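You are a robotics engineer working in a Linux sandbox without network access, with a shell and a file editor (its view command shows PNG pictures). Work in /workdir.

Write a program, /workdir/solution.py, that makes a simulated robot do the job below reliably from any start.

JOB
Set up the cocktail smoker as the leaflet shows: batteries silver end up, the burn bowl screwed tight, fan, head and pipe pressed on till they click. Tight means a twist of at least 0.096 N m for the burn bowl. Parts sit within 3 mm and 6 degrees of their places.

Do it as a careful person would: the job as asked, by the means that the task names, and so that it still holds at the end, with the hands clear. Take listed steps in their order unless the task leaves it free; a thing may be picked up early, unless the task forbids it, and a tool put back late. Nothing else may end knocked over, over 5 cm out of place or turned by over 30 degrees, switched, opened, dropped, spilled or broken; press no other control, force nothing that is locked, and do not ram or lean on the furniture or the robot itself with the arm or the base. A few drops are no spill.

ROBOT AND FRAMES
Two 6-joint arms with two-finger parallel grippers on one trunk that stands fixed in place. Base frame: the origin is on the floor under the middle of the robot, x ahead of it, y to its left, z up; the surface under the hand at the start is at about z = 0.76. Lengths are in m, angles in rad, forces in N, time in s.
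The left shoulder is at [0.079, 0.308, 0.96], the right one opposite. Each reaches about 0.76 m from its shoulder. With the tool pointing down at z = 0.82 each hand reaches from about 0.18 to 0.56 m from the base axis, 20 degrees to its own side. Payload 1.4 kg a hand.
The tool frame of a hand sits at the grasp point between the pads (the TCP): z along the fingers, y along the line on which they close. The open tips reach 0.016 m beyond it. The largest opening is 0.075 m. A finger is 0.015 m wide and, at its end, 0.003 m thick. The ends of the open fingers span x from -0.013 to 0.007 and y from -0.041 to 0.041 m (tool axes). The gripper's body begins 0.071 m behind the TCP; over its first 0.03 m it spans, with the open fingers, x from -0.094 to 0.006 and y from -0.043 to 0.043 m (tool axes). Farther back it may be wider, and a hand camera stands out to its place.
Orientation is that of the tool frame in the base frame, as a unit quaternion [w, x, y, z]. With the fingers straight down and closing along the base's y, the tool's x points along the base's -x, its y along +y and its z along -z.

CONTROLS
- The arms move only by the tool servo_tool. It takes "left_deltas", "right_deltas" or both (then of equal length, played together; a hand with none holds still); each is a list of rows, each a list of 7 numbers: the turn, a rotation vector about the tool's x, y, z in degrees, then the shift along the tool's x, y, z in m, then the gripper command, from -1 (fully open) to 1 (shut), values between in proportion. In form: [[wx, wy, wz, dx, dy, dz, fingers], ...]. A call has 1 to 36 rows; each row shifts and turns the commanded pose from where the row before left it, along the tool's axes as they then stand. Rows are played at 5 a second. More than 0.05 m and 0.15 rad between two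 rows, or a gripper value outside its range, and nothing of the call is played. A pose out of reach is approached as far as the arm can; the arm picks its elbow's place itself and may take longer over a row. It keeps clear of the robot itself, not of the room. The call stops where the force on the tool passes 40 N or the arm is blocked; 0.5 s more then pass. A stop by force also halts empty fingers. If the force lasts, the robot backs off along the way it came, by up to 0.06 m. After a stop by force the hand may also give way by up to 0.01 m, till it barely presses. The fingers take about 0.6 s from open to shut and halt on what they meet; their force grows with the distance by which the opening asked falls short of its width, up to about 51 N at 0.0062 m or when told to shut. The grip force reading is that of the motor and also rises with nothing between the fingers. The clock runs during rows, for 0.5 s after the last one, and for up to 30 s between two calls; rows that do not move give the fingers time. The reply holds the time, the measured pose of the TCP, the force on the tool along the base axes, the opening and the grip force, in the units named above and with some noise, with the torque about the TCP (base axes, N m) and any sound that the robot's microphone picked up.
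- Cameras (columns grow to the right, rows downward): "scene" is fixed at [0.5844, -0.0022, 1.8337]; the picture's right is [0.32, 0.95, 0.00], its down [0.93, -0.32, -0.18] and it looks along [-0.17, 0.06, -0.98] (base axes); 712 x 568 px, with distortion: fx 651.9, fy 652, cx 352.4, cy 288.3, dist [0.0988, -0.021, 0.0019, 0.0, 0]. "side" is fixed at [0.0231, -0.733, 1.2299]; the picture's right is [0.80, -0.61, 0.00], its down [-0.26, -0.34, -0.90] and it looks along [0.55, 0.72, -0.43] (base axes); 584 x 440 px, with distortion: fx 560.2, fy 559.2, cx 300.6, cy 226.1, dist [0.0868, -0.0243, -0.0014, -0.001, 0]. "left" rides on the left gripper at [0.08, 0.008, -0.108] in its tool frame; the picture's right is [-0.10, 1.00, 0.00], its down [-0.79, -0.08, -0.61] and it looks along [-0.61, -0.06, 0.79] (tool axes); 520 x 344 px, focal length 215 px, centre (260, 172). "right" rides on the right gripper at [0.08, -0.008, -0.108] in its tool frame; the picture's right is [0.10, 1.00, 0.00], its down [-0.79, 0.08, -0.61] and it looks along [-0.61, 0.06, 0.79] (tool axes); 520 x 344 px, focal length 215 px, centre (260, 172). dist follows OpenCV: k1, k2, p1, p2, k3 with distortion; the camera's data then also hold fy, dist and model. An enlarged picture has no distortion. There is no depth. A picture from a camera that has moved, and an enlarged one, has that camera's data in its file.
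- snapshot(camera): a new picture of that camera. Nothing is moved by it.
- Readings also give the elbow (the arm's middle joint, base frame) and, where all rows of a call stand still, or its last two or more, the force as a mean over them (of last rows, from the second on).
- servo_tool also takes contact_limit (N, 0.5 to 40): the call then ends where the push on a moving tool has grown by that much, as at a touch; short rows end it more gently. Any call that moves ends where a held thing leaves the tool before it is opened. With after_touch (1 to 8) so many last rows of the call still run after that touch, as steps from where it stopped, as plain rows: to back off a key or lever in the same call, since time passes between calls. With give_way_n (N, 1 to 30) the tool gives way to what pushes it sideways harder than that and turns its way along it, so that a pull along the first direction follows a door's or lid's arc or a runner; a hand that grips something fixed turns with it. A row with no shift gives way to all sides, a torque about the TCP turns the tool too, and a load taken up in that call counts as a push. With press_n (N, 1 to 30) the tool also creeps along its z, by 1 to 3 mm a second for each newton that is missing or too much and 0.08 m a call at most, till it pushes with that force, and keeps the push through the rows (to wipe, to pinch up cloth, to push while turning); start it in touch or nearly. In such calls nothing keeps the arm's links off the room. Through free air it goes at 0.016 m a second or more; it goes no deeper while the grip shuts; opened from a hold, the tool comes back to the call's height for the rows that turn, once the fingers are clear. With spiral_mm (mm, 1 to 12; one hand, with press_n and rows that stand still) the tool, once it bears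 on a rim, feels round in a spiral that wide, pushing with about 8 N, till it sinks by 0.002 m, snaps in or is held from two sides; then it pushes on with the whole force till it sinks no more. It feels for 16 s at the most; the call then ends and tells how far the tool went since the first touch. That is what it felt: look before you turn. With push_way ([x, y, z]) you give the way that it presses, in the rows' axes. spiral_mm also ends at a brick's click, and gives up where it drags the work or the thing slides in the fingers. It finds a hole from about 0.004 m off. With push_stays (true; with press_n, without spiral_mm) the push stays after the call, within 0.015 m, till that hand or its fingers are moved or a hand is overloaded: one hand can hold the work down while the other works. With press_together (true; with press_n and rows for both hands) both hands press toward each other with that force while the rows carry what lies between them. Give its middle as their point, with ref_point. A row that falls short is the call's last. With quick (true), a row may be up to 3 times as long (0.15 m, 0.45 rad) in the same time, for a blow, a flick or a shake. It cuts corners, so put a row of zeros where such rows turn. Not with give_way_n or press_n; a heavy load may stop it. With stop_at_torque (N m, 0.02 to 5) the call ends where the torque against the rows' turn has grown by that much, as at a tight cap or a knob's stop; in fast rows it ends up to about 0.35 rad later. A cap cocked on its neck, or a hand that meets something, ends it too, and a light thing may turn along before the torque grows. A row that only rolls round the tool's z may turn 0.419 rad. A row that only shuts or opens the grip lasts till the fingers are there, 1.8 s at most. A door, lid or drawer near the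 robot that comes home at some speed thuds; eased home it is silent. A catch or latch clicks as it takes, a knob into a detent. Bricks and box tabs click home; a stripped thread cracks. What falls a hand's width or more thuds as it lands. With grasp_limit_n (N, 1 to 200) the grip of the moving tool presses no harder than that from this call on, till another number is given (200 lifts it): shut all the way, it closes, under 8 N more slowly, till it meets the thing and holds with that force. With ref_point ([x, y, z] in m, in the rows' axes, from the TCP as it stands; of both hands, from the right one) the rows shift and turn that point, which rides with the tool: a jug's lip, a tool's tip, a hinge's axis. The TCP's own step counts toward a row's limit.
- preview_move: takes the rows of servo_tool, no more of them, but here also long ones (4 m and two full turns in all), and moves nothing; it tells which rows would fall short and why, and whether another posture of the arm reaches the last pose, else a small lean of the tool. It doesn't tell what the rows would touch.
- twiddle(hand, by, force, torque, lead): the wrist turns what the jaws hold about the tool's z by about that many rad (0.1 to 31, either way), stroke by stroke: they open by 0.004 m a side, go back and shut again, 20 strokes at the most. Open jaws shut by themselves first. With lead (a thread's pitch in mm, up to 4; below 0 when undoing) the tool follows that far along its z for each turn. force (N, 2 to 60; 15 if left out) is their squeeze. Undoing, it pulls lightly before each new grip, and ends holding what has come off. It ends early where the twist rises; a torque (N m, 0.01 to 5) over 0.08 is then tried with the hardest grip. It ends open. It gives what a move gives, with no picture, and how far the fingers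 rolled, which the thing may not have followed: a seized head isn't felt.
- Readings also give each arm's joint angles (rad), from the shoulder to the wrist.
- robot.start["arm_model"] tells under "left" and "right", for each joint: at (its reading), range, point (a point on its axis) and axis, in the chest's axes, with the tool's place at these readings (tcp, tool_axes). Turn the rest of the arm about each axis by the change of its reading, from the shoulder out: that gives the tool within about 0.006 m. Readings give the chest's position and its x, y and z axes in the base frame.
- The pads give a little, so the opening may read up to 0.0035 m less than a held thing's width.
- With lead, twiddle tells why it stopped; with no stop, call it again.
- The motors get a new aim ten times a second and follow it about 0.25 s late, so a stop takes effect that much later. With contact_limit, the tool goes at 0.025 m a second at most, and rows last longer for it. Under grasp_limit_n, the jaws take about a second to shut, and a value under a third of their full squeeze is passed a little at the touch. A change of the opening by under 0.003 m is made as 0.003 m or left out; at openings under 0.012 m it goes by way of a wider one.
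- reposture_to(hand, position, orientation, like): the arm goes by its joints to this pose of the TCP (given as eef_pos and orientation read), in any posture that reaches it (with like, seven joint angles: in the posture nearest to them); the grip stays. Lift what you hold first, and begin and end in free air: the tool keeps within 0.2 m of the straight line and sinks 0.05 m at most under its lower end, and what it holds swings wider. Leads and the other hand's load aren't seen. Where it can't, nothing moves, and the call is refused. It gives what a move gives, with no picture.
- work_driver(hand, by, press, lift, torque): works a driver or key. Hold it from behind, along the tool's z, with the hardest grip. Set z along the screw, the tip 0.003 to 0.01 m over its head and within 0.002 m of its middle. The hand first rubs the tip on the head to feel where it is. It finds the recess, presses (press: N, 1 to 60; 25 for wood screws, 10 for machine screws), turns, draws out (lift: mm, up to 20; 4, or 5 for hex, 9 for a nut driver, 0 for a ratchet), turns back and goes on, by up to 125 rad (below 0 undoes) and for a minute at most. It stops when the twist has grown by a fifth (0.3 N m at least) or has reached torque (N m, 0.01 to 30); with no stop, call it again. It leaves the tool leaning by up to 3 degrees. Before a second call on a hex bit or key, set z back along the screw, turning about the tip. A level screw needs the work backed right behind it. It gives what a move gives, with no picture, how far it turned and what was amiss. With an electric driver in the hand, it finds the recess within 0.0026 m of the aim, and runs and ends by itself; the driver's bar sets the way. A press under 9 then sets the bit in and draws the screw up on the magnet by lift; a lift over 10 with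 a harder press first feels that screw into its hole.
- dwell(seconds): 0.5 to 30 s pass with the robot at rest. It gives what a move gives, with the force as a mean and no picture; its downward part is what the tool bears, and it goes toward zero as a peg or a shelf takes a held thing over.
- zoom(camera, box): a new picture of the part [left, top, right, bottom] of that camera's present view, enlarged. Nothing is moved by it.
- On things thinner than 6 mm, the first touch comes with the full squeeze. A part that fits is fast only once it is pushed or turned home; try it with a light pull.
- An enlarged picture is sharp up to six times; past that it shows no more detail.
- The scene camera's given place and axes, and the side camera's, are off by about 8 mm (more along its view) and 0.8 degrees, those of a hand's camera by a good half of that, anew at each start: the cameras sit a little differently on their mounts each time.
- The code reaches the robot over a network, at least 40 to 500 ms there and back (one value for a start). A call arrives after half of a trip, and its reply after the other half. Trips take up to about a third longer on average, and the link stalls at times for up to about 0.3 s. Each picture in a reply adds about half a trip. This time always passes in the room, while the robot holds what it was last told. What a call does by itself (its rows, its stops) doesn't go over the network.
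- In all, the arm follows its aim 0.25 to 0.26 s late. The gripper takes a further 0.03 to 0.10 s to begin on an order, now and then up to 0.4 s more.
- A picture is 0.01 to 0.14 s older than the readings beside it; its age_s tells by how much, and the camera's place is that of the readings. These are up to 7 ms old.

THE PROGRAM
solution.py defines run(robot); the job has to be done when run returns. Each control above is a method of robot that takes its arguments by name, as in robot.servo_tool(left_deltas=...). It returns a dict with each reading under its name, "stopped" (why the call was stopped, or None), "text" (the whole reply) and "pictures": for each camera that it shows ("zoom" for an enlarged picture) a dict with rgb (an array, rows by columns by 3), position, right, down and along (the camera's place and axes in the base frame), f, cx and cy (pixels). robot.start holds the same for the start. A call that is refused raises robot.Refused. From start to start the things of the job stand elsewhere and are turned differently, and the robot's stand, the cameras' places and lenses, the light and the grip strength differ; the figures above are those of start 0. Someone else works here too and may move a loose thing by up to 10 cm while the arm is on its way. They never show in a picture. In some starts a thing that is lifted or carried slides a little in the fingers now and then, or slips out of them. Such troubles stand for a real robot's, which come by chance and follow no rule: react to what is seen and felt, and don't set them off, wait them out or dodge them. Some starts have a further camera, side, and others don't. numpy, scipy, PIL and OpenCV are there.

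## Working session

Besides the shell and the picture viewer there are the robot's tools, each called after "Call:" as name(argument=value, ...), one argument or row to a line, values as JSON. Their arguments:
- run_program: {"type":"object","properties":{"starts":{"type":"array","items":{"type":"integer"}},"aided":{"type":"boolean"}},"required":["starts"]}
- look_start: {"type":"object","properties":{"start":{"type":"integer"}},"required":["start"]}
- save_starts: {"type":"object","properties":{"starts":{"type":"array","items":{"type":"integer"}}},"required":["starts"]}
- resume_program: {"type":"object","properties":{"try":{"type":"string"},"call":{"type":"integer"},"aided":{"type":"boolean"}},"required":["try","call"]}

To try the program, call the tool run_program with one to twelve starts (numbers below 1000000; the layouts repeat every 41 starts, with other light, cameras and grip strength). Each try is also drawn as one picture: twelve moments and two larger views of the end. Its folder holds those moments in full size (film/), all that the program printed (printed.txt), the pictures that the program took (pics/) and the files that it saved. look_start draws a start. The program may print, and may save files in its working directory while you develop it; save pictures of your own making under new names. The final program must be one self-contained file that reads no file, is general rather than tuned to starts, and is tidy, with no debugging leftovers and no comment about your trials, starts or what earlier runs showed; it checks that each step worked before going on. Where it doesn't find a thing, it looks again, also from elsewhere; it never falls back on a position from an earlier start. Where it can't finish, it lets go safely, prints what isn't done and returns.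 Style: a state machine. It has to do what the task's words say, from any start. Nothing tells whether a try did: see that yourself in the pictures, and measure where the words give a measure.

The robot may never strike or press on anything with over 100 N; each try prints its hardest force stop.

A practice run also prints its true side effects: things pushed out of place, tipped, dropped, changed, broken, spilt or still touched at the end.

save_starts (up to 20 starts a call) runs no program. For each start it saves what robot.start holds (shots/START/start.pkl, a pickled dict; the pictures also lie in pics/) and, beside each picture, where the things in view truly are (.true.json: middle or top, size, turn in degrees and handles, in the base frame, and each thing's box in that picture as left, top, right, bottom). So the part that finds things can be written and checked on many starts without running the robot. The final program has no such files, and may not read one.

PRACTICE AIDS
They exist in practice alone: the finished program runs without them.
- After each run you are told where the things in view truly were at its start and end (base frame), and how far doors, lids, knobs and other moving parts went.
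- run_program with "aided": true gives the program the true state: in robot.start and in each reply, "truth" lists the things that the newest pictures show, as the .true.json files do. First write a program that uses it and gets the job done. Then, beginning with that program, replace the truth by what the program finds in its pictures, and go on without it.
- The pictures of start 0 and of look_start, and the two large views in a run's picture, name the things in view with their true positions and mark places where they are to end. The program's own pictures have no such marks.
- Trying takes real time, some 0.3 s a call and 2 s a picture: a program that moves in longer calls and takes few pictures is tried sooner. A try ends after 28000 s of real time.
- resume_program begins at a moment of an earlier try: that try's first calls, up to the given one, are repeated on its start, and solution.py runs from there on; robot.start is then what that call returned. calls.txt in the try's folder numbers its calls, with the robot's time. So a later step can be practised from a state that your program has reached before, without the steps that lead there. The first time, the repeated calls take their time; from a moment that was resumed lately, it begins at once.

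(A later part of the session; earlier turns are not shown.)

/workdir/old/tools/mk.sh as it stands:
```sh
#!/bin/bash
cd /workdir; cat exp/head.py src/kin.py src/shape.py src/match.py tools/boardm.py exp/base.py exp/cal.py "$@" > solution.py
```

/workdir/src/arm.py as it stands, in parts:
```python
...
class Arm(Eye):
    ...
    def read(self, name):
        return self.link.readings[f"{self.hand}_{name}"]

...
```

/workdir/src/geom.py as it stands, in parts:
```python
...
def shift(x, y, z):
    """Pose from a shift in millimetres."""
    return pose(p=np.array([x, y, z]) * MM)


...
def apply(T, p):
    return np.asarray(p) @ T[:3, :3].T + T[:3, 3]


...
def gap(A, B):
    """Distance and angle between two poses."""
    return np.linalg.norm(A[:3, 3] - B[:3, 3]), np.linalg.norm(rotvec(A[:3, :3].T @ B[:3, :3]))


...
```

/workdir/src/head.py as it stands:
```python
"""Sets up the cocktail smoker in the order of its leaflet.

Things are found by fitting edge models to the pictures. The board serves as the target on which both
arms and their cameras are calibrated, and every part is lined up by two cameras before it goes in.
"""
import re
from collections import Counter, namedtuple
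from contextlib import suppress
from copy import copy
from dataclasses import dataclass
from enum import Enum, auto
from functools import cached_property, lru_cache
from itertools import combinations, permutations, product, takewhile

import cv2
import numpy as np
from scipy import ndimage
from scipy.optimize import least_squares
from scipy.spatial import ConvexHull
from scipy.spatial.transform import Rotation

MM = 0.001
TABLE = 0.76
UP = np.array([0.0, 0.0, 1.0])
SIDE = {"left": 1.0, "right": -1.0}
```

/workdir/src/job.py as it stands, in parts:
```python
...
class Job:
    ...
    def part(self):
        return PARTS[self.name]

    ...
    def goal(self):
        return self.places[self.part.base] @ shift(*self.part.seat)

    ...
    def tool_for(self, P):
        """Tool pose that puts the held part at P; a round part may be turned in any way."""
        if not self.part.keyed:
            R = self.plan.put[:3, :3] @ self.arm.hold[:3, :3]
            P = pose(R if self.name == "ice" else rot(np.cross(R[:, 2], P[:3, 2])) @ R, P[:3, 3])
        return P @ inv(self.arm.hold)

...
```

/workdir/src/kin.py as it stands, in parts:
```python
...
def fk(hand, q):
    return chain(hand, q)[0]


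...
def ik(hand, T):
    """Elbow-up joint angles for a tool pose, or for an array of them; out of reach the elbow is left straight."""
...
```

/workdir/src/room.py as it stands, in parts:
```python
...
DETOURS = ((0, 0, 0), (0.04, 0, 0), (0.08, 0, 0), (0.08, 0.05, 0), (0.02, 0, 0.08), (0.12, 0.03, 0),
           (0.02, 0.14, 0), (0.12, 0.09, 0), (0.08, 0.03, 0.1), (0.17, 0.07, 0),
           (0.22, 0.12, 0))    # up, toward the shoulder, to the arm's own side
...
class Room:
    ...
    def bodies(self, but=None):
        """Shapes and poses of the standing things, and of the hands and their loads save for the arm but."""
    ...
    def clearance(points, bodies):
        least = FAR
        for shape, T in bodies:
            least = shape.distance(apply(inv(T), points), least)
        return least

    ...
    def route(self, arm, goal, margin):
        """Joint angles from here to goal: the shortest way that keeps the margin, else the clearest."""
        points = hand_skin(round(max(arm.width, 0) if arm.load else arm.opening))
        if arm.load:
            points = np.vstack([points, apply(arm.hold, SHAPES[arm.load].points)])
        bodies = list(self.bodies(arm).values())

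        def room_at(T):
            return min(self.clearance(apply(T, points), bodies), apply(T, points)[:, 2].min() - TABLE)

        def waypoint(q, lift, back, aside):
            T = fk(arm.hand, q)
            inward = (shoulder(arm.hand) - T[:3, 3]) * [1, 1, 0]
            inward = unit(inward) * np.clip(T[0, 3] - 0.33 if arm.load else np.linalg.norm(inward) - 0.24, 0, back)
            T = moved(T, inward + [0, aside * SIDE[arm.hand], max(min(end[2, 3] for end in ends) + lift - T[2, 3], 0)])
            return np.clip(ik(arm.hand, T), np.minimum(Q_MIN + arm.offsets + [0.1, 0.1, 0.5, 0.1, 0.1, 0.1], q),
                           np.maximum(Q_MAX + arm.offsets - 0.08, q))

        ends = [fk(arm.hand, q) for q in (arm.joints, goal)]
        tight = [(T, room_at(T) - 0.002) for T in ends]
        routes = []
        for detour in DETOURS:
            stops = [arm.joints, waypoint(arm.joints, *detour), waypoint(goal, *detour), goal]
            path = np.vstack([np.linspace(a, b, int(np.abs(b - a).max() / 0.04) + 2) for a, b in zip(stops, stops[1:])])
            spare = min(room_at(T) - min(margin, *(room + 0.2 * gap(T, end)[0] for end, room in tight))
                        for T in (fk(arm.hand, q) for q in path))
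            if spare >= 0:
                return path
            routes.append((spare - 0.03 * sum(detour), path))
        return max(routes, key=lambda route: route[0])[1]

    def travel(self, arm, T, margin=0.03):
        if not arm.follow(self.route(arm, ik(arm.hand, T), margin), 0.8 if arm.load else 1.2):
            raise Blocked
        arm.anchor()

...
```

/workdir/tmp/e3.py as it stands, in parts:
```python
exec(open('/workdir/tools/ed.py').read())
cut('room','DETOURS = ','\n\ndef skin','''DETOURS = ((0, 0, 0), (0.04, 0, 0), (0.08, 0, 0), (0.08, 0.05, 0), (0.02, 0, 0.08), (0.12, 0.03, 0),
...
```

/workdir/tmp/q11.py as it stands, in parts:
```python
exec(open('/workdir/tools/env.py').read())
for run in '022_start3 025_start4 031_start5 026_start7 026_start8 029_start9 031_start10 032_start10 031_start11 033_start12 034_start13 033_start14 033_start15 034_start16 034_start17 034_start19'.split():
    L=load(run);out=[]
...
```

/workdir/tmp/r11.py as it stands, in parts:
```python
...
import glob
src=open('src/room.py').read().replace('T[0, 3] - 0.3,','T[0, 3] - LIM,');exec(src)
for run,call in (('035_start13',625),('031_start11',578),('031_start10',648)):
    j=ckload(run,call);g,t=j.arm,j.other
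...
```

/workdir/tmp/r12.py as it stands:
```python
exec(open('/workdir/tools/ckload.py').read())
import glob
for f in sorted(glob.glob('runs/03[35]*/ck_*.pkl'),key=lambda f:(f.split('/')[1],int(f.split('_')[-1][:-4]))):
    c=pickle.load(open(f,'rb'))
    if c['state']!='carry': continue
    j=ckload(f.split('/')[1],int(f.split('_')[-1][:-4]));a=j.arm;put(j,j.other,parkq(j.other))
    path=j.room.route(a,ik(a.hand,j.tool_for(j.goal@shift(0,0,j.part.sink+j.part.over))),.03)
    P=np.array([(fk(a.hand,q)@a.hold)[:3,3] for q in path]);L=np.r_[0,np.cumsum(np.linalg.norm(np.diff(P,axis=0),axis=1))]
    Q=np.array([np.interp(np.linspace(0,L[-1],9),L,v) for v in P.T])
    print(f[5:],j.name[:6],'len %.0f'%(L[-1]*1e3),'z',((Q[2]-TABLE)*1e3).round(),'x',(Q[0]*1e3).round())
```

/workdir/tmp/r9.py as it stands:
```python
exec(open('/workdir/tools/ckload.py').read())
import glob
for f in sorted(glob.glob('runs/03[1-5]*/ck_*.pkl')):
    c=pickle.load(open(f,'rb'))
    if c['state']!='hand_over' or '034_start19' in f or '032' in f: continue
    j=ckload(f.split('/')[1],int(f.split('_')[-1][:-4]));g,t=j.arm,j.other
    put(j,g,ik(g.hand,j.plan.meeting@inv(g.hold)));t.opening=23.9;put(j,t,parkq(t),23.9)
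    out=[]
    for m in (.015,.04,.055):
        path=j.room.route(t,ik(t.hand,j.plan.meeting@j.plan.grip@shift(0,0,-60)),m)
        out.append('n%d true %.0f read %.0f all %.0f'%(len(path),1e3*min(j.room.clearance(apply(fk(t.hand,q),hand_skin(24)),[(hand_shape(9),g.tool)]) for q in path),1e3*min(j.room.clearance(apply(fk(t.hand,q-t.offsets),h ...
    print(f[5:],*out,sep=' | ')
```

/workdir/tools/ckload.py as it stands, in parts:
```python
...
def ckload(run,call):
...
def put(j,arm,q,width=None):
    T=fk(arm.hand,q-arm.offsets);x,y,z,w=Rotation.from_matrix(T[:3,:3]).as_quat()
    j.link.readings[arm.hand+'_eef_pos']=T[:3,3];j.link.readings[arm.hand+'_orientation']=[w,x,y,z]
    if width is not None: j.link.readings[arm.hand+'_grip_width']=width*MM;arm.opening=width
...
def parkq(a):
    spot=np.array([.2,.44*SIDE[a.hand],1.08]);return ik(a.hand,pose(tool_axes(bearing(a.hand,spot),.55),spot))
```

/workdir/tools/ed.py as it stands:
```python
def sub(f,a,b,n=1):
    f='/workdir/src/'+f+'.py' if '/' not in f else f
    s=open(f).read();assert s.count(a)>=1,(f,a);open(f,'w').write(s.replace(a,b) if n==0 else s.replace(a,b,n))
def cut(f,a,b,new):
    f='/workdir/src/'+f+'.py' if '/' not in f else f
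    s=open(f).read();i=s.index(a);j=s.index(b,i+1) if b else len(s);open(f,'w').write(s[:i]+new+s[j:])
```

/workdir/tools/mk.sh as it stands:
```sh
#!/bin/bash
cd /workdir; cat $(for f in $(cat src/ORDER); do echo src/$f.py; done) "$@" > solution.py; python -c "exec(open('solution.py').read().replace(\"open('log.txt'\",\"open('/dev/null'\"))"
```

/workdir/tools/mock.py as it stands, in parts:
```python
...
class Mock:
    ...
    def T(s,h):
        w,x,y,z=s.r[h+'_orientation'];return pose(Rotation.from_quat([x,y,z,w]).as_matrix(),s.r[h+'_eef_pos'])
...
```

```bash
cd /workdir && cat > tmp/e4.py <<'E'
exec(open('/workdir/tools/ed.py').read())
sub('room','''        for detour in DETOURS:
            stops = [arm.joints, waypoint(arm.joints, *detour), waypoint(goal, *detour), goal]
''','''        for detour, ramp in product(DETOURS, (0.7, 0.35, 0) if arm.load else [0]):
            stops = [arm.joints, waypoint(arm.joints + ramp * (goal - arm.joints), *detour), waypoint(goal, *detour), goal]
''')
sub('room','''the shortest way that keeps the margin, else the clearest."""''','''the shortest way that keeps the margin, else the clearest.

        A load is kept low for as long as there is room.
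        """''')
E
python tmp/e4.py; cat > tmp/r13.py <<'E'
exec(open('/workdir/tools/ckload.py').read())
src=open('src/room.py').read().replace('            if spare >= 0:','''            k=np.argmin([room_at(T) - min(margin, *(room + 0.2 * gap(T, end)[0] for end, room in tight)) for T in (fk(arm.hand, q) for q in path)]);T=fk(arm.hand,path[k])
            print(detour,ramp,'%.1f room %.0f'%(spare*1e3,room_at(T)*1e3),k,len(path),min(self.bodies(arm).items(),key=lambda kv:self.clearance(apply(T,points),[kv[1]]))[0])
            if spare >= 0:''');exec(src)
for run,call in (('035_start19',247),('033_start15',561),('035_start13',333)):
    j=ckload(run,call);a=j.arm;put(j,j.other,parkq(j.other))
    t=time.time();path=j.room.route(a,ik(a.hand,j.tool_for(j.goal@shift(0,0,j.part.sink+j.part.over))),.03);print(time.time()-t)
E
python tmp/r13.py
```

```text
(0, 0, 0) 0.7 -22.3 room 8 22 36 board
(0, 0, 0) 0.35 -21.2 room 9 24 36 board
(0, 0, 0) 0 -21.4 room 9 25 37 board
(0.04, 0, 0) 0.7 -22.3 room 8 22 36 board
(0.04, 0, 0) 0.35 -18.2 room 8 27 36 fan
(0.04, 0, 0) 0 -17.1 room 11 28 38 fan
(0.08, 0, 0) 0.7 -14.7 room 15 26 37 fan
(0.08, 0, 0) 0.35 -10.4 room 20 26 37 fan
(0.08, 0, 0) 0 -4.4 room 25 31 41 fan
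(0.08, 0.05, 0) 0.7 -15.1 room 15 19 35 fan
(0.08, 0.05, 0) 0.35 -13.3 room 17 21 36 fan
(0.08, 0.05, 0) 0 -11.3 room 14 32 44 fan
(0.02, 0, 0.08) 0.7 -20.7 room 9 28 35 fan
(0.02, 0, 0.08) 0.35 -20.7 room 9 28 35 fan
(0.02, 0, 0.08) 0 -20.7 room 9 32 39 fan
(0.12, 0.03, 0) 0.7 2.0 room 18 37 38 fan
3.1710479259490967
(0, 0, 0) 0.7 -73.4 room -43 6 19 leaflet
(0, 0, 0) 0.35 -73.1 room -43 7 18 leaflet
(0, 0, 0) 0 -72.2 room -42 8 19 leaflet
(0.04, 0, 0) 0.7 -73.4 room -43 6 19 leaflet
(0.04, 0, 0) 0.35 -72.8 room -43 7 18 leaflet
(0.04, 0, 0) 0 -70.1 room -40 12 25 leaflet
(0.08, 0, 0) 0.7 -72.2 room -42 6 19 leaflet
(0.08, 0, 0) 0.35 -68.5 room -38 7 22 leaflet
(0.08, 0, 0) 0 -68.4 room -38 19 35 leaflet
(0.08, 0.05, 0) 0.7 -56.6 room -30 7 29 leaflet
(0.08, 0.05, 0) 0.35 -42.2 room -15 8 30 leaflet
(0.08, 0.05, 0) 0 -26.6 room 3 13 32 leaflet
(0.02, 0, 0.08) 0.7 -44.4 room -18 8 25 leaflet
(0.02, 0, 0.08) 0.35 -35.5 room -10 10 26 leaflet
(0.02, 0, 0.08) 0 -38.0 room -11 16 33 leaflet
(0.12, 0.03, 0) 0.7 -60.3 room -32 6 26 leaflet
(0.12, 0.03, 0) 0.35 -50.6 room -21 7 28 leaflet
(0.12, 0.03, 0) 0 -40.2 room -10 16 38 leaflet
(0.02, 0.14, 0) 0.7 -37.3 room -12 9 49 leaflet
(0.02, 0.14, 0) 0.35 -22.7 room 3 13 51 leaflet
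(0.02, 0.14, 0) 0 -5.3 room 25 47 52 glass
(0.12, 0.09, 0) 0.7 -43.1 room -14 8 36 leaflet
(0.12, 0.09, 0) 0.35 -31.5 room -2 9 37 leaflet
(0.12, 0.09, 0) 0 -2.7 room 22 36 38 glass
(0.08, 0.03, 0.1) 0.7 -24.7 room 1 10 33 leaflet
(0.08, 0.03, 0.1) 0.35 -11.6 room 18 27 34 glass
(0.08, 0.03, 0.1) 0 -11.6 room 18 35 42 glass
(0.17, 0.07, 0) 0.7 -51.4 room -21 7 32 leaflet
(0.17, 0.07, 0) 0.35 -35.3 room -8 6 33 leaflet
(0.17, 0.07, 0) 0 -1.9 room 28 16 42 leaflet
(0.22, 0.12, 0) 0.7 -42.8 room -13 7 40 leaflet
(0.22, 0.12, 0) 0.35 -29.1 room 1 7 41 leaflet
(0.22, 0.12, 0) 0 1.4 room 31 9 47 leaflet
5.387481212615967
(0, 0, 0) 0.7 -11.7 room 14 30 36 head
(0, 0, 0) 0.35 -11.0 room 15 30 36 head
(0, 0, 0) 0 -10.8 room 15 31 37 head
(0.04, 0, 0) 0.7 -11.7 room 14 30 36 head
(0.04, 0, 0) 0.35 -11.0 room 15 30 36 head
(0.04, 0, 0) 0 -7.7 room 19 33 39 head
(0.08, 0, 0) 0.7 -10.9 room 15 31 37 head
(0.08, 0, 0) 0.35 -6.3 room 21 30 36 head
(0.08, 0, 0) 0 -2.7 room 24 34 40 head
(0.08, 0.05, 0) 0.7 -3.8 room 24 27 35 head
(0.08, 0.05, 0) 0.35 -3.8 room 24 28 36 head
(0.08, 0.05, 0) 0 -3.8 room 24 37 45 head
(0.02, 0, 0.08) 0.7 -3.0 room 22 33 36 head
(0.02, 0, 0.08) 0.35 -3.0 room 22 32 35 head
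(0.02, 0, 0.08) 0 -7.3 room 23 7 39 fixtures
(0.12, 0.03, 0) 0.7 2.0 room 29 0 36 fixtures
2.993168592453003
```

```bash
cd /workdir && python - <<'E'
exec(open('/workdir/tools/ed.py').read())
sub('room','tight = [(T, room_at(T) - 0.002) for T in ends]','tight = [(T, min(room_at(T) - 0.002, 0.8 * room_at(T))) for T in ends]')
E
python tmp/r9.py | cut -d'|' -f1,3; time python tmp/r12.py | sort -k2,2 | cut -c1-170
```

```text
031_start10/ck_648.pkl | n82 true 34 read 29 all 34 
031_start11/ck_578.pkl | n74 true 13 read 9 all 13 
031_start5/ck_573.pkl | n36 true 38 read 34 all 38 
033_start12/ck_649.pkl | n41 true 39 read 40 all 38 
033_start14/ck_585.pkl | n80 true 31 read 30 all 31 
033_start15/ck_612.pkl | n82 true 30 read 27 all 30 
034_start16/ck_607.pkl | n48 true 35 read 22 all 35 
035_start13/ck_625.pkl | n81 true 30 read 21 all 30 
035_start13/ck_642.pkl | n81 true 30 read 21 all 30 
035_start13/ck_664.pkl | n44 true 55 read 53 all 37 
035_start19/ck_616.pkl | n59 true 38 read 29 all 38 
033_start12/ck_329.pkl bowl len 363 z [ 28.  74. 112. 126. 137. 143. 145. 142. 134.] x [385. 389. 393. 426. 457. 486. 510. 529. 541.]
033_start14/ck_278.pkl bowl len 447 z [ 26.  81. 113. 123. 130. 135. 137. 136. 134.] x [421. 423. 445. 483. 514. 537. 552. 557. 554.]
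033_start15/ck_300.pkl bowl len 403 z [ 31.  54.  77. 100. 124. 147. 152. 152. 134.] x [346. 384. 417. 444. 463. 473. 481. 482. 508.]
035_start13/ck_333.pkl bowl len 359 z [ 29.  49.  71.  94. 118. 142. 149. 149. 134.] x [409. 439. 463. 483. 496. 503. 508. 509. 535.]
035_start17/ck_328.pkl bowl len 444 z [ 29.  84. 116. 127. 135. 139. 140. 138. 134.] x [388. 391. 413. 454. 488. 515. 533. 544. 545.]
035_start18/ck_319.pkl bowl len 371 z [ 29.  76. 114. 127. 137. 143. 144. 141. 134.] x [367. 371. 377. 412. 445. 474. 500. 520. 534.]
035_start19/ck_332.pkl bowl len 326 z [ 29.  70. 110. 124. 135. 142. 145. 142. 134.] x [328. 332. 329. 364. 399. 432. 463. 491. 514.]
033_start12/ck_601.pkl dome len 368 z [ 19.  55.  91. 127. 139. 139. 139. 137. 100.] x [528. 532. 529. 521. 517. 515. 508. 500. 527.]
033_start14/ck_524.pkl dome len 287 z [ 19.  52.  84. 116. 139. 139. 139. 129. 100.] x [559. 558. 554. 546. 537. 535. 530. 534. 554.]
033_start15/ck_561.pkl dome len 494 z [ 10.  63. 111. 133. 136. 136. 133. 123. 100.] x [675. 643. 604. 572. 544. 507. 464. 472. 523.]
035_start13/ck_576.pkl dome len 414 z [ 27.  50.  75.  91. 105. 120. 134. 144. 100.] x [618. 572. 527. 532. 536. 534. 525. 514. 540.]
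035_start19/ck_561.pkl dome len 484 z [ 14.  66. 113. 136. 138. 138. 136. 125. 100.] x [670. 639. 602. 570. 545. 512. 472. 485. 533.]
033_start12/ck_176.pkl fan len 244 z [ 30.  59.  88. 117. 147. 150. 150. 137. 113.] x [424. 433. 440. 445. 447. 473. 502. 524. 540.]
033_start14/ck_178.pkl fan len 263 z [ 30.  63.  96. 114. 118. 121. 121. 119. 114.] x [375. 378. 377. 393. 425. 458. 490. 523. 555.]
033_start15/ck_190.pkl fan len 218 z [ 29.  50.  71.  95. 119. 144. 150. 135. 114.] x [382. 400. 416. 431. 443. 453. 475. 495. 510.]
035_start13/ck_219.pkl fan len 237 z [ 30.  59.  89. 112. 117. 121. 122. 120. 113.] x [405. 408. 407. 413. 438. 463. 488. 513. 536.]
035_start17/ck_206.pkl fan len 259 z [ 32.  64.  96. 115. 121. 124. 124. 121. 113.] x [372. 374. 374. 388. 418. 450. 482. 514. 545.]
035_start18/ck_215.pkl fan len 278 z [ 29.  63.  97. 130. 151. 154. 152. 140. 113.] x [465. 461. 454. 444. 448. 473. 496. 516. 536.]
035_start19/ck_199.pkl fan len 244 z [ 31.  61.  91. 113. 120. 123. 124. 121. 113.] x [365. 367. 366. 375. 402. 430. 458. 486. 513.]
033_start12/ck_73.pkl first  len 239 z [ 40.  62.  85. 109. 120. 120. 120. 120.  98.] x [568. 572. 574. 572. 569. 565. 558. 550. 547.]
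033_start13/ck_130.pkl first  len 249 z [ 37.  51.  66.  81.  96. 111. 118. 118.  98.] x [515. 530. 541. 549. 554. 555. 553. 548. 545.]
033_start13/ck_91.pkl first  len 430 z [ 28.  81. 132. 152. 154. 154. 152. 144.  98.] x [514. 506. 491. 500. 517. 526. 526. 522. 546.]
033_start14/ck_73.pkl first  len 256 z [ 42.  65.  89. 114. 123. 124. 124. 123.  98.] x [533. 545. 554. 558. 564. 567. 568. 565. 564.]
033_start15/ck_73.pkl first  len 243 z [ 39.  69.  99. 120. 121. 121. 121. 120.  98.] x [505. 508. 507. 509. 517. 522. 524. 524. 523.]
035_start13/ck_95.pkl first  len 217 z [ 38.  59.  80. 103. 119. 120. 120. 119.  98.] x [509. 519. 527. 532. 537. 542. 546. 546. 546.]
035_start17/ck_95.pkl first  len 213 z [ 43.  64.  86. 109. 124. 124. 124. 122.  98.] x [530. 539. 546. 550. 552. 556. 557. 555. 555.]
035_start18/ck_107.pkl first  len 245 z [ 39.  61.  85. 109. 119. 120. 120. 119.  98.] x [541. 549. 554. 555. 556. 555. 552. 547. 544.]
035_start19/ck_103.pkl first  len 207 z [ 41.  61.  83. 105. 121. 122. 122. 121.  98.] x [493. 502. 510. 514. 518. 524. 527. 528. 528.]
033_start12/ck_491.pkl glass len 231 z [27. 40. 53. 66. 70. 72. 71. 68. 47.] x [369. 393. 416. 438. 462. 485. 505. 523. 528.]
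033_start14/ck_436.pkl glass len 211 z [23. 35. 48. 62. 65. 67. 67. 65. 47.] x [410. 430. 450. 468. 489. 509. 528. 546. 552.]
033_start15/ck_459.pkl glass len 183 z [23. 46. 63. 63. 64. 64. 63. 63. 47.] x [524. 524. 524. 527. 528. 528. 526. 523. 522.]
035_start13/ck_491.pkl glass len 226 z [26. 38. 52. 65. 68. 70. 69. 67. 47.] x [407. 428. 449. 468. 488. 506. 523. 536. 540.]
035_start19/ck_471.pkl glass len 245 z [22. 35. 49. 62. 64. 65. 64. 63. 47.] x [455. 473. 489. 501. 513. 522. 529. 531. 532.]
033_start12/ck_230.pkl head len 318 z [ 30.  51.  74.  99. 126. 150. 151. 136. 102.] x [450. 472. 488. 501. 508. 510. 514. 523. 539.]
033_start14/ck_226.pkl head len 374 z [ 28.  64. 102. 143. 152. 154. 152. 141. 102.] x [430. 452. 466. 473. 494. 512. 524. 533. 555.]
033_start15/ck_239.pkl head len 372 z [ 33.  79. 116. 126. 131. 132. 129. 121. 102.] x [361. 365. 372. 407. 439. 467. 489. 504. 511.]
035_start13/ck_268.pkl head len 338 z [ 27.  61.  98. 136. 151. 152. 151. 137. 102.] x [428. 446. 458. 463. 478. 495. 505. 516. 535.]
035_start17/ck_270.pkl head len 307 z [ 28.  49.  72.  96. 122. 148. 149. 134. 102.] x [424. 449. 470. 487. 499. 506. 516. 528. 545.]
035_start18/ck_267.pkl head len 364 z [ 27.  63. 101. 141. 150. 151. 150. 140. 102.] x [452. 469. 478. 481. 494. 505. 510. 513. 534.]
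035_start19/ck_247.pkl head len 341 z [ 29.  52.  76. 101. 126. 149. 150. 138. 102.] x [384. 412. 436. 455. 467. 475. 484. 493. 513.]
033_start12/ck_550.pkl ice len 311 z [ 32.  46.  61.  75.  90. 105. 112. 112.  95.] x [360. 394. 424. 452. 476. 495. 511. 522. 526.]
033_start14/ck_482.pkl ice len 329 z [ 33.  63.  94. 114. 116. 116. 115. 110.  95.] x [428. 441. 447. 458. 477. 492. 502. 517. 553.]
033_start15/ck_520.pkl ice len 361 z [ 32.  46.  61.  77.  92. 107. 112. 112.  95.] x [442. 471. 495. 513. 525. 531. 532. 528. 522.]
035_start13/ck_537.pkl ice len 367 z [ 34.  48.  64.  79.  94. 109. 114. 114.  95.] x [456. 484. 508. 526. 539. 545. 547. 544. 540.]
035_start19/ck_522.pkl ice len 328 z [ 30.  44.  59.  74.  89. 104. 110. 110.  95.] x [524. 539. 550. 557. 559. 556. 550. 541. 533.]
033_start12/ck_437.pkl pellet len 390 z [ 43.  91. 138. 164. 165. 166. 165. 163. 151.] x [546. 539. 526. 522. 530. 532. 528. 519. 540.]
033_start14/ck_386.pkl pellet len 342 z [ 43.  77. 113. 148. 163. 164. 164. 163. 151.] x [527. 535. 538. 534. 535. 537. 535. 529. 554.]
033_start15/ck_407.pkl pellet len 276 z [ 45.  67.  89. 112. 135. 157. 165. 165. 151.] x [526. 528. 527. 522. 515. 505. 494. 482. 509.]
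035_start13/ck_437.pkl pellet len 311 z [ 45.  78. 112. 146. 166. 166. 166. 166. 151.] x [526. 531. 530. 526. 522. 521. 517. 510. 535.]
035_start19/ck_427.pkl pellet len 347 z [ 42.  85. 127. 162. 162. 162. 162. 162. 151.] x [518. 512. 502. 489. 495. 497. 494. 486. 512.]
033_start12/ck_661.pkl pipe len 278 z [175. 163. 160. 164. 170. 160. 157. 161. 143.] x [339. 358. 381. 406. 432. 460. 490. 521. 533.]
033_start14/ck_598.pkl pipe len 259 z [156. 164. 170. 175. 179. 181. 180. 175. 143.] x [346. 377. 409. 440. 471. 502. 531. 557. 557.]
033_start15/ck_628.pkl pipe len 230 z [162. 167. 171. 176. 180. 183. 182. 172. 143.] x [354. 379. 406. 434. 462. 487. 510. 523. 522.]
035_start13/ck_676.pkl pipe len 271 z [169. 172. 175. 177. 180. 183. 185. 177. 143.] x [311. 344. 376. 409. 443. 476. 509. 539. 539.]
035_start19/ck_630.pkl pipe len 244 z [164. 160. 159. 160. 167. 180. 183. 173. 143.] x [353. 380. 409. 438. 468. 494. 517. 529. 529.]
033_start12/ck_119.pkl second len 281 z [ 44.  59.  74.  89. 105. 120. 124. 124.  98.] x [557. 564. 567. 566. 562. 554. 544. 531. 527.]
033_start14/ck_125.pkl second len 294 z [ 42.  57.  72.  87. 103. 118. 122. 122.  98.] x [530. 545. 556. 562. 564. 562. 556. 548. 544.]
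033_start15/ck_128.pkl second len 244 z [ 43.  58.  73.  88. 104. 120. 123. 123.  98.] x [518. 524. 527. 527. 524. 519. 513. 504. 502.]
035_start13/ck_166.pkl second len 256 z [ 42.  57.  72.  88. 103. 119. 123. 122.  98.] x [517. 529. 536. 541. 542. 539. 534. 527. 525.]
035_start17/ck_152.pkl second len 242 z [ 41.  55.  71.  86. 101. 117. 121. 121.  98.] x [548. 554. 557. 557. 555. 550. 544. 536. 534.]
035_start18/ck_163.pkl second len 286 z [ 40.  55.  70.  85. 100. 115. 120. 120.  98.] x [541. 549. 554. 556. 554. 548. 539. 529. 524.]
035_start19/ck_148.pkl second len 236 z [ 41.  56.  71.  86. 102. 117. 121. 121.  98.] x [507. 514. 518. 520. 520. 517. 513. 507. 506.]
real	0m50.560s
user	0m50.677s
sys	0m0.068s
```

```bash
cd /workdir && python - <<'E'
exec(open('/workdir/tools/ed.py').read())
cut('room','        ends = [fk(arm.hand, q)','    def travel','''        def way(detour, ramp):
            stops = [arm.joints, waypoint(arm.joints + ramp * (goal - arm.joints), *detour), waypoint(goal, *detour), goal]
            path = np.vstack([np.linspace(a, b, int(np.abs(b - a).max() / 0.04) + 2) for a, b in zip(stops, stops[1:])])
            return path, [fk(arm.hand, q) for q in path]

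        ends = [fk(arm.hand, q) for q in (arm.joints, goal)]
        tight = [(T, min(room_at(T) - 0.002, 0.8 * room_at(T))) for T in ends]
        ways, spares = [way(*spec) for spec in product(DETOURS, (0.7, 0.35, 0) if arm.load else [0])], []
        if arm.load:
            ways.sort(key=lambda way: sum((T[2, 3] - TABLE) ** 2 for T in way[1]))
        for path, tools in ways:
            spares.append(min(room_at(T) - min(margin, *(room + 0.2 * gap(T, end)[0] for end, room in tight)) for T in tools))
            if spares[-1] >= 0:
                return path
        return ways[np.argmax(spares - np.linspace(0, 0.008, len(ways)))][0]

''')
sub('room','''the shortest way that keeps the margin, else the clearest.

        A load is kept low for as long as there is room.
        """''','''the shortest way, or with a load the lowest, that keeps the margin.

        If none does, it is the clearest.
        """''')
E
python tmp/r9.py | cut -d'|' -f1,3; time python tmp/r12.py | sort -k2,2 | cut -c1-170 | grep -v "first\|second\|ice"
```

```text
031_start10/ck_648.pkl | n82 true 34 read 29 all 34 
031_start11/ck_578.pkl | n74 true 13 read 9 all 13 
031_start5/ck_573.pkl | n36 true 38 read 34 all 38 
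033_start12/ck_649.pkl | n41 true 39 read 40 all 38 
033_start14/ck_585.pkl | n80 true 31 read 30 all 31 
033_start15/ck_612.pkl | n82 true 30 read 27 all 30 
034_start16/ck_607.pkl | n48 true 35 read 22 all 35 
035_start13/ck_625.pkl | n81 true 30 read 21 all 30 
035_start13/ck_642.pkl | n81 true 30 read 21 all 30 
035_start13/ck_664.pkl | n44 true 55 read 53 all 37 
035_start19/ck_616.pkl | n59 true 38 read 29 all 38 
033_start12/ck_329.pkl bowl len 321 z [ 28.  47.  67.  88. 112. 136. 149. 149. 134.] x [385. 413. 439. 461. 479. 493. 505. 515. 541.]
033_start14/ck_278.pkl bowl len 447 z [ 26.  81. 113. 123. 130. 135. 137. 136. 134.] x [421. 423. 445. 483. 514. 537. 552. 557. 554.]
033_start15/ck_300.pkl bowl len 403 z [ 31.  54.  77. 100. 124. 147. 152. 152. 134.] x [346. 384. 417. 444. 463. 473. 481. 482. 508.]
035_start13/ck_333.pkl bowl len 359 z [ 29.  49.  71.  94. 118. 142. 149. 149. 134.] x [409. 439. 463. 483. 496. 503. 508. 509. 535.]
035_start17/ck_328.pkl bowl len 401 z [ 29.  50.  72.  95. 119. 144. 150. 149. 134.] x [388. 425. 457. 482. 499. 510. 517. 519. 545.]
035_start18/ck_319.pkl bowl len 329 z [ 29.  49.  69.  92. 115. 140. 150. 150. 134.] x [367. 397. 424. 447. 466. 481. 495. 506. 534.]
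035_start19/ck_332.pkl bowl len 287 z [ 29.  48.  67.  89. 111. 135. 150. 149. 134.] x [328. 357. 383. 407. 429. 448. 466. 485. 514.]
033_start12/ck_601.pkl dome len 368 z [ 19.  55.  91. 127. 139. 139. 139. 137. 100.] x [528. 532. 529. 521. 517. 515. 508. 500. 527.]
033_start14/ck_524.pkl dome len 287 z [ 19.  52.  84. 116. 139. 139. 139. 129. 100.] x [559. 558. 554. 546. 537. 535. 530. 534. 554.]
033_start15/ck_561.pkl dome len 494 z [ 10.  63. 111. 133. 136. 136. 133. 123. 100.] x [675. 643. 604. 572. 544. 507. 464. 472. 523.]
035_start13/ck_576.pkl dome len 414 z [ 27.  50.  75.  91. 105. 120. 134. 144. 100.] x [618. 572. 527. 532. 536. 534. 525. 514. 540.]
035_start19/ck_561.pkl dome len 484 z [ 14.  66. 113. 136. 138. 138. 136. 125. 100.] x [670. 639. 602. 570. 545. 512. 472. 485. 533.]
033_start12/ck_176.pkl fan len 244 z [ 30.  59.  88. 117. 147. 150. 150. 137. 113.] x [424. 433. 440. 445. 447. 473. 502. 524. 540.]
033_start14/ck_178.pkl fan len 332 z [ 30.  49.  68.  88. 108. 113. 115. 115. 114.] x [375. 408. 437. 462. 483. 521. 541. 551. 555.]
033_start15/ck_190.pkl fan len 324 z [ 29.  53.  78. 102. 112. 114. 115. 115. 114.] x [382. 396. 405. 410. 438. 479. 497. 506. 510.]
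035_start13/ck_219.pkl fan len 244 z [ 30.  59.  88. 107. 117. 121. 122. 120. 113.] x [405. 397. 387. 406. 429. 456. 483. 509. 536.]
035_start17/ck_206.pkl fan len 316 z [ 32.  50.  70.  90. 111. 113. 115. 115. 113.] x [372. 404. 432. 457. 479. 517. 533. 542. 545.]
035_start18/ck_215.pkl fan len 264 z [ 29.  53.  74.  96. 115. 120. 122. 120. 113.] x [465. 442. 418. 404. 421. 449. 478. 507. 536.]
035_start19/ck_199.pkl fan len 238 z [ 31.  50.  71.  94. 118. 144. 151. 137. 113.] x [365. 386. 405. 423. 438. 451. 475. 497. 513.]
033_start12/ck_491.pkl glass len 242 z [27. 40. 49. 48. 50. 53. 54. 53. 47.] x [369. 364. 364. 387. 413. 442. 471. 500. 528.]
033_start14/ck_436.pkl glass len 233 z [23. 37. 46. 47. 51. 53. 54. 52. 47.] x [410. 397. 397. 419. 445. 472. 499. 526. 552.]
033_start15/ck_459.pkl glass len 141 z [23. 39. 44. 46. 47. 47. 47. 47. 47.] x [524. 526. 526. 524. 523. 524. 525. 524. 522.]
035_start13/ck_491.pkl glass len 250 z [26. 37. 47. 48. 50. 53. 54. 53. 47.] x [407. 395. 381. 401. 425. 453. 482. 511. 540.]
035_start19/ck_471.pkl glass len 245 z [22. 35. 49. 62. 64. 65. 64. 63. 47.] x [455. 473. 489. 501. 513. 522. 529. 531. 532.]
033_start12/ck_230.pkl head len 318 z [ 30.  51.  74.  99. 126. 150. 151. 136. 102.] x [450. 472. 488. 501. 508. 510. 514. 523. 539.]
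033_start14/ck_226.pkl head len 374 z [ 28.  64. 102. 143. 152. 154. 152. 141. 102.] x [430. 452. 466. 473. 494. 512. 524. 533. 555.]
033_start15/ck_239.pkl head len 348 z [ 33.  56.  80. 105. 130. 154. 154. 140. 102.] x [361. 392. 418. 439. 456. 467. 480. 492. 511.]
035_start13/ck_268.pkl head len 338 z [ 27.  61.  98. 136. 151. 152. 151. 137. 102.] x [428. 446. 458. 463. 478. 495. 505. 516. 535.]
035_start17/ck_270.pkl head len 307 z [ 28.  49.  72.  96. 122. 148. 149. 134. 102.] x [424. 449. 470. 487. 499. 506. 516. 528. 545.]
035_start18/ck_267.pkl head len 364 z [ 27.  63. 101. 141. 150. 151. 150. 140. 102.] x [452. 469. 478. 481. 494. 505. 510. 513. 534.]
035_start19/ck_247.pkl head len 341 z [ 29.  52.  76. 101. 126. 149. 150. 138. 102.] x [384. 412. 436. 455. 467. 475. 484. 493. 513.]
033_start12/ck_437.pkl pellet len 390 z [ 43.  91. 138. 164. 165. 166. 165. 163. 151.] x [546. 539. 526. 522. 530. 532. 528. 519. 540.]
033_start14/ck_386.pkl pellet len 342 z [ 43.  77. 113. 148. 163. 164. 164. 163. 151.] x [527. 535. 538. 534. 535. 537. 535. 529. 554.]
033_start15/ck_407.pkl pellet len 276 z [ 45.  67.  89. 112. 135. 157. 165. 165. 151.] x [526. 528. 527. 522. 515. 505. 494. 482. 509.]
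035_start13/ck_437.pkl pellet len 311 z [ 45.  78. 112. 146. 166. 166. 166. 166. 151.] x [526. 531. 530. 526. 522. 521. 517. 510. 535.]
035_start19/ck_427.pkl pellet len 347 z [ 42.  85. 127. 162. 162. 162. 162. 162. 151.] x [518. 512. 502. 489. 495. 497. 494. 486. 512.]
033_start12/ck_661.pkl pipe len 482 z [175. 170. 127.  99.  98. 120. 148. 152. 143.] x [339. 309. 291. 308. 343. 382. 424. 477. 533.]
033_start14/ck_598.pkl pipe len 287 z [156. 164. 164. 160. 157. 160. 159. 153. 143.] x [346. 367. 389. 412. 434. 463. 494. 526. 557.]
033_start15/ck_628.pkl pipe len 277 z [162. 170. 164. 160. 160. 163. 161. 154. 143.] x [354. 386. 401. 407. 410. 437. 465. 494. 522.]
035_start13/ck_676.pkl pipe len 271 z [169. 172. 175. 177. 180. 183. 185. 177. 143.] x [311. 344. 376. 409. 443. 476. 509. 539. 539.]
035_start19/ck_630.pkl pipe len 279 z [164. 146. 148. 164. 163. 164. 162. 155. 143.] x [353. 379. 392. 392. 418. 445. 472. 501. 529.]
real	1m10.133s
user	1m10.219s
sys	0m0.062s
```

```bash
cd /workdir && python - <<'E'
exec(open('/workdir/tools/ed.py').read())
sub('room','sum((T[2, 3] - TABLE) ** 2 for T in way[1]))','sum(gap(A, B)[0] * (B[2, 3] - TABLE) for A, B in zip(way[1], way[1][1:])))')
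E
python tmp/r12.py | sort -k2,2 | cut -c1-170 | grep "bowl\|pipe\|fan\|glass"; (python tools/mock.py 3 2>&1 | cut -c1-330) & (python tools/mock.py 7 drop:first drop:pipe 2>&1 | cut -c1-330 > tmp/m2.txt); wait; cat tmp/m2.txt
```

```text
033_start12/ck_329.pkl bowl len 321 z [ 28.  47.  67.  88. 112. 136. 149. 149. 134.] x [385. 413. 439. 461. 479. 493. 505. 515. 541.]
033_start14/ck_278.pkl bowl len 424 z [ 26.  47.  68.  90. 111. 128. 140. 143. 134.] x [421. 432. 435. 430. 427. 430. 460. 508. 554.]
033_start15/ck_300.pkl bowl len 410 z [ 31.  53.  74.  97. 116. 131. 141. 143. 134.] x [346. 363. 371. 370. 374. 381. 417. 463. 508.]
035_start13/ck_333.pkl bowl len 359 z [ 29.  49.  71.  94. 118. 142. 149. 149. 134.] x [409. 439. 463. 483. 496. 503. 508. 509. 535.]
035_start17/ck_328.pkl bowl len 413 z [ 29.  50.  72.  94. 114. 130. 140. 142. 134.] x [388. 403. 410. 408. 411. 418. 453. 499. 545.]
035_start18/ck_319.pkl bowl len 329 z [ 29.  49.  69.  92. 115. 140. 150. 150. 134.] x [367. 397. 424. 447. 466. 481. 495. 506. 534.]
035_start19/ck_332.pkl bowl len 287 z [ 29.  48.  67.  89. 111. 135. 150. 149. 134.] x [328. 357. 383. 407. 429. 448. 466. 485. 514.]
033_start12/ck_176.pkl fan len 244 z [ 30.  59.  88. 117. 147. 150. 150. 137. 113.] x [424. 433. 440. 445. 447. 473. 502. 524. 540.]
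033_start14/ck_178.pkl fan len 270 z [ 30.  55.  79.  99. 115. 119. 121. 120. 114.] x [375. 384. 389. 407. 435. 465. 495. 525. 555.]
033_start15/ck_190.pkl fan len 218 z [ 29.  50.  71.  95. 119. 144. 150. 135. 114.] x [382. 400. 416. 431. 443. 453. 475. 495. 510.]
035_start13/ck_219.pkl fan len 237 z [ 30.  59.  89. 112. 117. 121. 122. 120. 113.] x [405. 408. 407. 413. 438. 463. 488. 513. 536.]
035_start17/ck_206.pkl fan len 255 z [ 32.  59.  86. 104. 116. 120. 122. 120. 113.] x [372. 379. 382. 405. 432. 460. 489. 517. 545.]
035_start18/ck_215.pkl fan len 264 z [ 29.  53.  74.  96. 115. 120. 122. 120. 113.] x [465. 442. 418. 404. 421. 449. 478. 507. 536.]
035_start19/ck_199.pkl fan len 245 z [ 31.  60.  90. 107. 117. 121. 122. 120. 113.] x [365. 358. 352. 375. 401. 429. 458. 486. 513.]
033_start12/ck_491.pkl glass len 242 z [27. 40. 49. 48. 50. 53. 54. 53. 47.] x [369. 364. 364. 387. 413. 442. 471. 500. 528.]
033_start14/ck_436.pkl glass len 211 z [23. 35. 48. 62. 65. 67. 67. 65. 47.] x [410. 430. 450. 468. 489. 509. 528. 546. 552.]
033_start15/ck_459.pkl glass len 141 z [23. 39. 44. 46. 47. 47. 47. 47. 47.] x [524. 526. 526. 524. 523. 524. 525. 524. 522.]
035_start13/ck_491.pkl glass len 226 z [26. 38. 52. 65. 68. 70. 69. 67. 47.] x [407. 428. 449. 468. 488. 506. 523. 536. 540.]
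035_start19/ck_471.pkl glass len 245 z [22. 35. 49. 62. 64. 65. 64. 63. 47.] x [455. 473. 489. 501. 513. 522. 529. 531. 532.]
033_start12/ck_661.pkl pipe len 278 z [175. 163. 160. 164. 170. 160. 157. 161. 143.] x [339. 358. 381. 406. 432. 460. 490. 521. 533.]
033_start14/ck_598.pkl pipe len 259 z [156. 164. 170. 175. 179. 181. 180. 175. 143.] x [346. 377. 409. 440. 471. 502. 531. 557. 557.]
033_start15/ck_628.pkl pipe len 264 z [162. 157. 159. 162. 161. 163. 161. 154. 143.] x [354. 375. 384. 394. 415. 441. 468. 495. 522.]
035_start13/ck_676.pkl pipe len 271 z [169. 172. 175. 177. 180. 183. 185. 177. 143.] x [311. 344. 376. 409. 443. 476. 509. 539. 539.]
035_start19/ck_630.pkl pipe len 272 z [164. 162. 161. 156. 164. 164. 161. 154. 143.] x [353. 382. 398. 411. 421. 447. 474. 501. 529.]
find calibrate find 
first battery t=15 ('right', '4.3', '(10 25)', '(35 25)') None: approach grasp [0.39 0.04 0.93] (-38 25) 60 carry align insert press release check 
second battery t=71 ('right', '4.8', '(10 25)', '(15 25)') None: approach grasp [tight right 6 at 21/22 first battery] [array([0.39, 0.04, 0.93]), array([ 0.53, -0.27,  0.86])] [0.39 0.04 0.93] (-38 25) 35 carry align insert press release check 
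fan t=123 ('right', '3.4', '(19 20)', '(55 20)') None: approach grasp [0.39 0.04 0.93] (-38 25) 60 carry align insert press release check 
head t=162 ('right', '4.1', '(17 25)', '(15 25)') None: approach grasp [0.39 0.04 0.93] (-38 25) 35 carry align insert press release check 
bowl t=201 ('right', '2.0', '(-18 20)', '(25 20)') None: approach grasp [0.39 0.04 0.93] (-38 25) 56 carry align insert thread screw screw screw screw screw screw screw screw screw tighten tighten tighten release check 
pellet t=370 ('right', '3.8', '(10 25)', '(25 25)') None: approach grasp [0.39 0.04 0.93] (-38 25) 38 carry align insert press release check 
glass t=408 ('left', '2.7', '(-18 25)', '(-25 25)') None: approach grasp [ 0.41 -0.08  0.9 ] (51 45) 60 carry align insert release check 
ice t=444 ('left', '3.1', '(2 25)', '(-25 25)') None: approach grasp [ 0.41 -0.08  0.9 ] (51 45) 60 carry align insert release check 
dome t=476 ('left', '3.8', '(2 40)', '(-25 40)') None: approach grasp [ 0.41 -0.08  0.9 ] (51 45) 60 carry align insert release check 
pipe t=514 ('right', '11.7', '(-8 52)', '(-5 50)') ('(101 52)', '(-60 50)'): approach grasp hand_over [ 0.41 -0.21  1.  ] (77 45) 60 carry align insert press release check The smoker is set up.
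finish 596.1999999999991 237 cpu 58.723050594329834
find calibrate find 
first battery t=15 ('right', '5.8', '(29 40)', '(46 40)') None: approach grasp    dropped [ 0.57 -0.32  0.77] [-0.33 -0.94  0.  ]
lost find 
first battery t=52 ('right', '12.3', '(71 15)', '(-54 25)') ('(111 50)', '(-45 53)'): approach grasp hand_over [ 0.45 -0.11  0.93] (82 45) 57 carry align insert press release check 
second battery t=142 ('right', '5.6', '(9 35)', '(36 35)') None: approach grasp [tight right 7 at 26/27 first battery] [array([0.36, 0.17, 0.93]), array([ 0.53, -0.14,  0.86])] [0.36 0.17 0.93] (-43 25) 52 carry align insert press release check 
fan t=203 ('left', '3.9', '(-53 25)', '(-14 25)') None: approach grasp [ 0.31 -0.08  0.94] (20 45) 60 carry align insert press release check 
head t=251 ('right', '5.4', '(23 40)', '(26 40)') None: approach grasp [0.38 0.16 0.94] (-44 25) 35 carry align insert press release check 
bowl t=294 ('right', '3.6', '(33 35)', '(36 35)') None: approach grasp [0.38 0.16 0.94] (-44 25) 60 carry align insert thread screw screw screw screw screw screw screw screw screw tighten tighten tighten release check 
pellet t=460 ('right', '4.6', '(9 35)', '(36 35)') None: approach grasp [0.38 0.16 0.94] (-44 25) 60 carry align insert press release check 
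glass t=500 ('left', '1.4', '(12 10)', '(-14 10)') None: approach grasp [ 0.41 -0.03  0.9 ] (77 45) 60 carry align insert release check 
ice t=536 ('left', '1.8', '(18 10)', '(-14 10)') None: approach grasp [ 0.41 -0.03  0.9 ] (77 45) 60 carry align insert release check 
dome t=568 ('left', '2.0', '(-4 20)', '(-14 20)') None: approach grasp [0.36 0.07 0.96] (32 45) 60 carry align insert release check 
pipe t=607 ('right', '10.6', '(20 40)', '(6 30)') ('(94 35)', '(-19 51)'): approach grasp hand_over    dropped [0.48 0.37 0.76] [-1.   -0.01  0.  ]
lost find 
pipe t=679 ('left', '10.8', '(90 15)', '(69 52)') ('(-43 61)', '(54 60)'): approach grasp [tight right 8 at 4/7 pipe] [array([0.35, 0.01, 1.  ]), array([ 0.3 , -0.08,  1.  ])] hand_over [0.33 0.16 1.  ] (-6 45) 27 carry align insert press release check The smoker is set up.
finish 754.9999999999984 283 cpu 80.86640477180481
```

```bash
cd /workdir && tools/mk.sh exp/dev.py && cp -r src old/src_037
```

```text
(no output)
```

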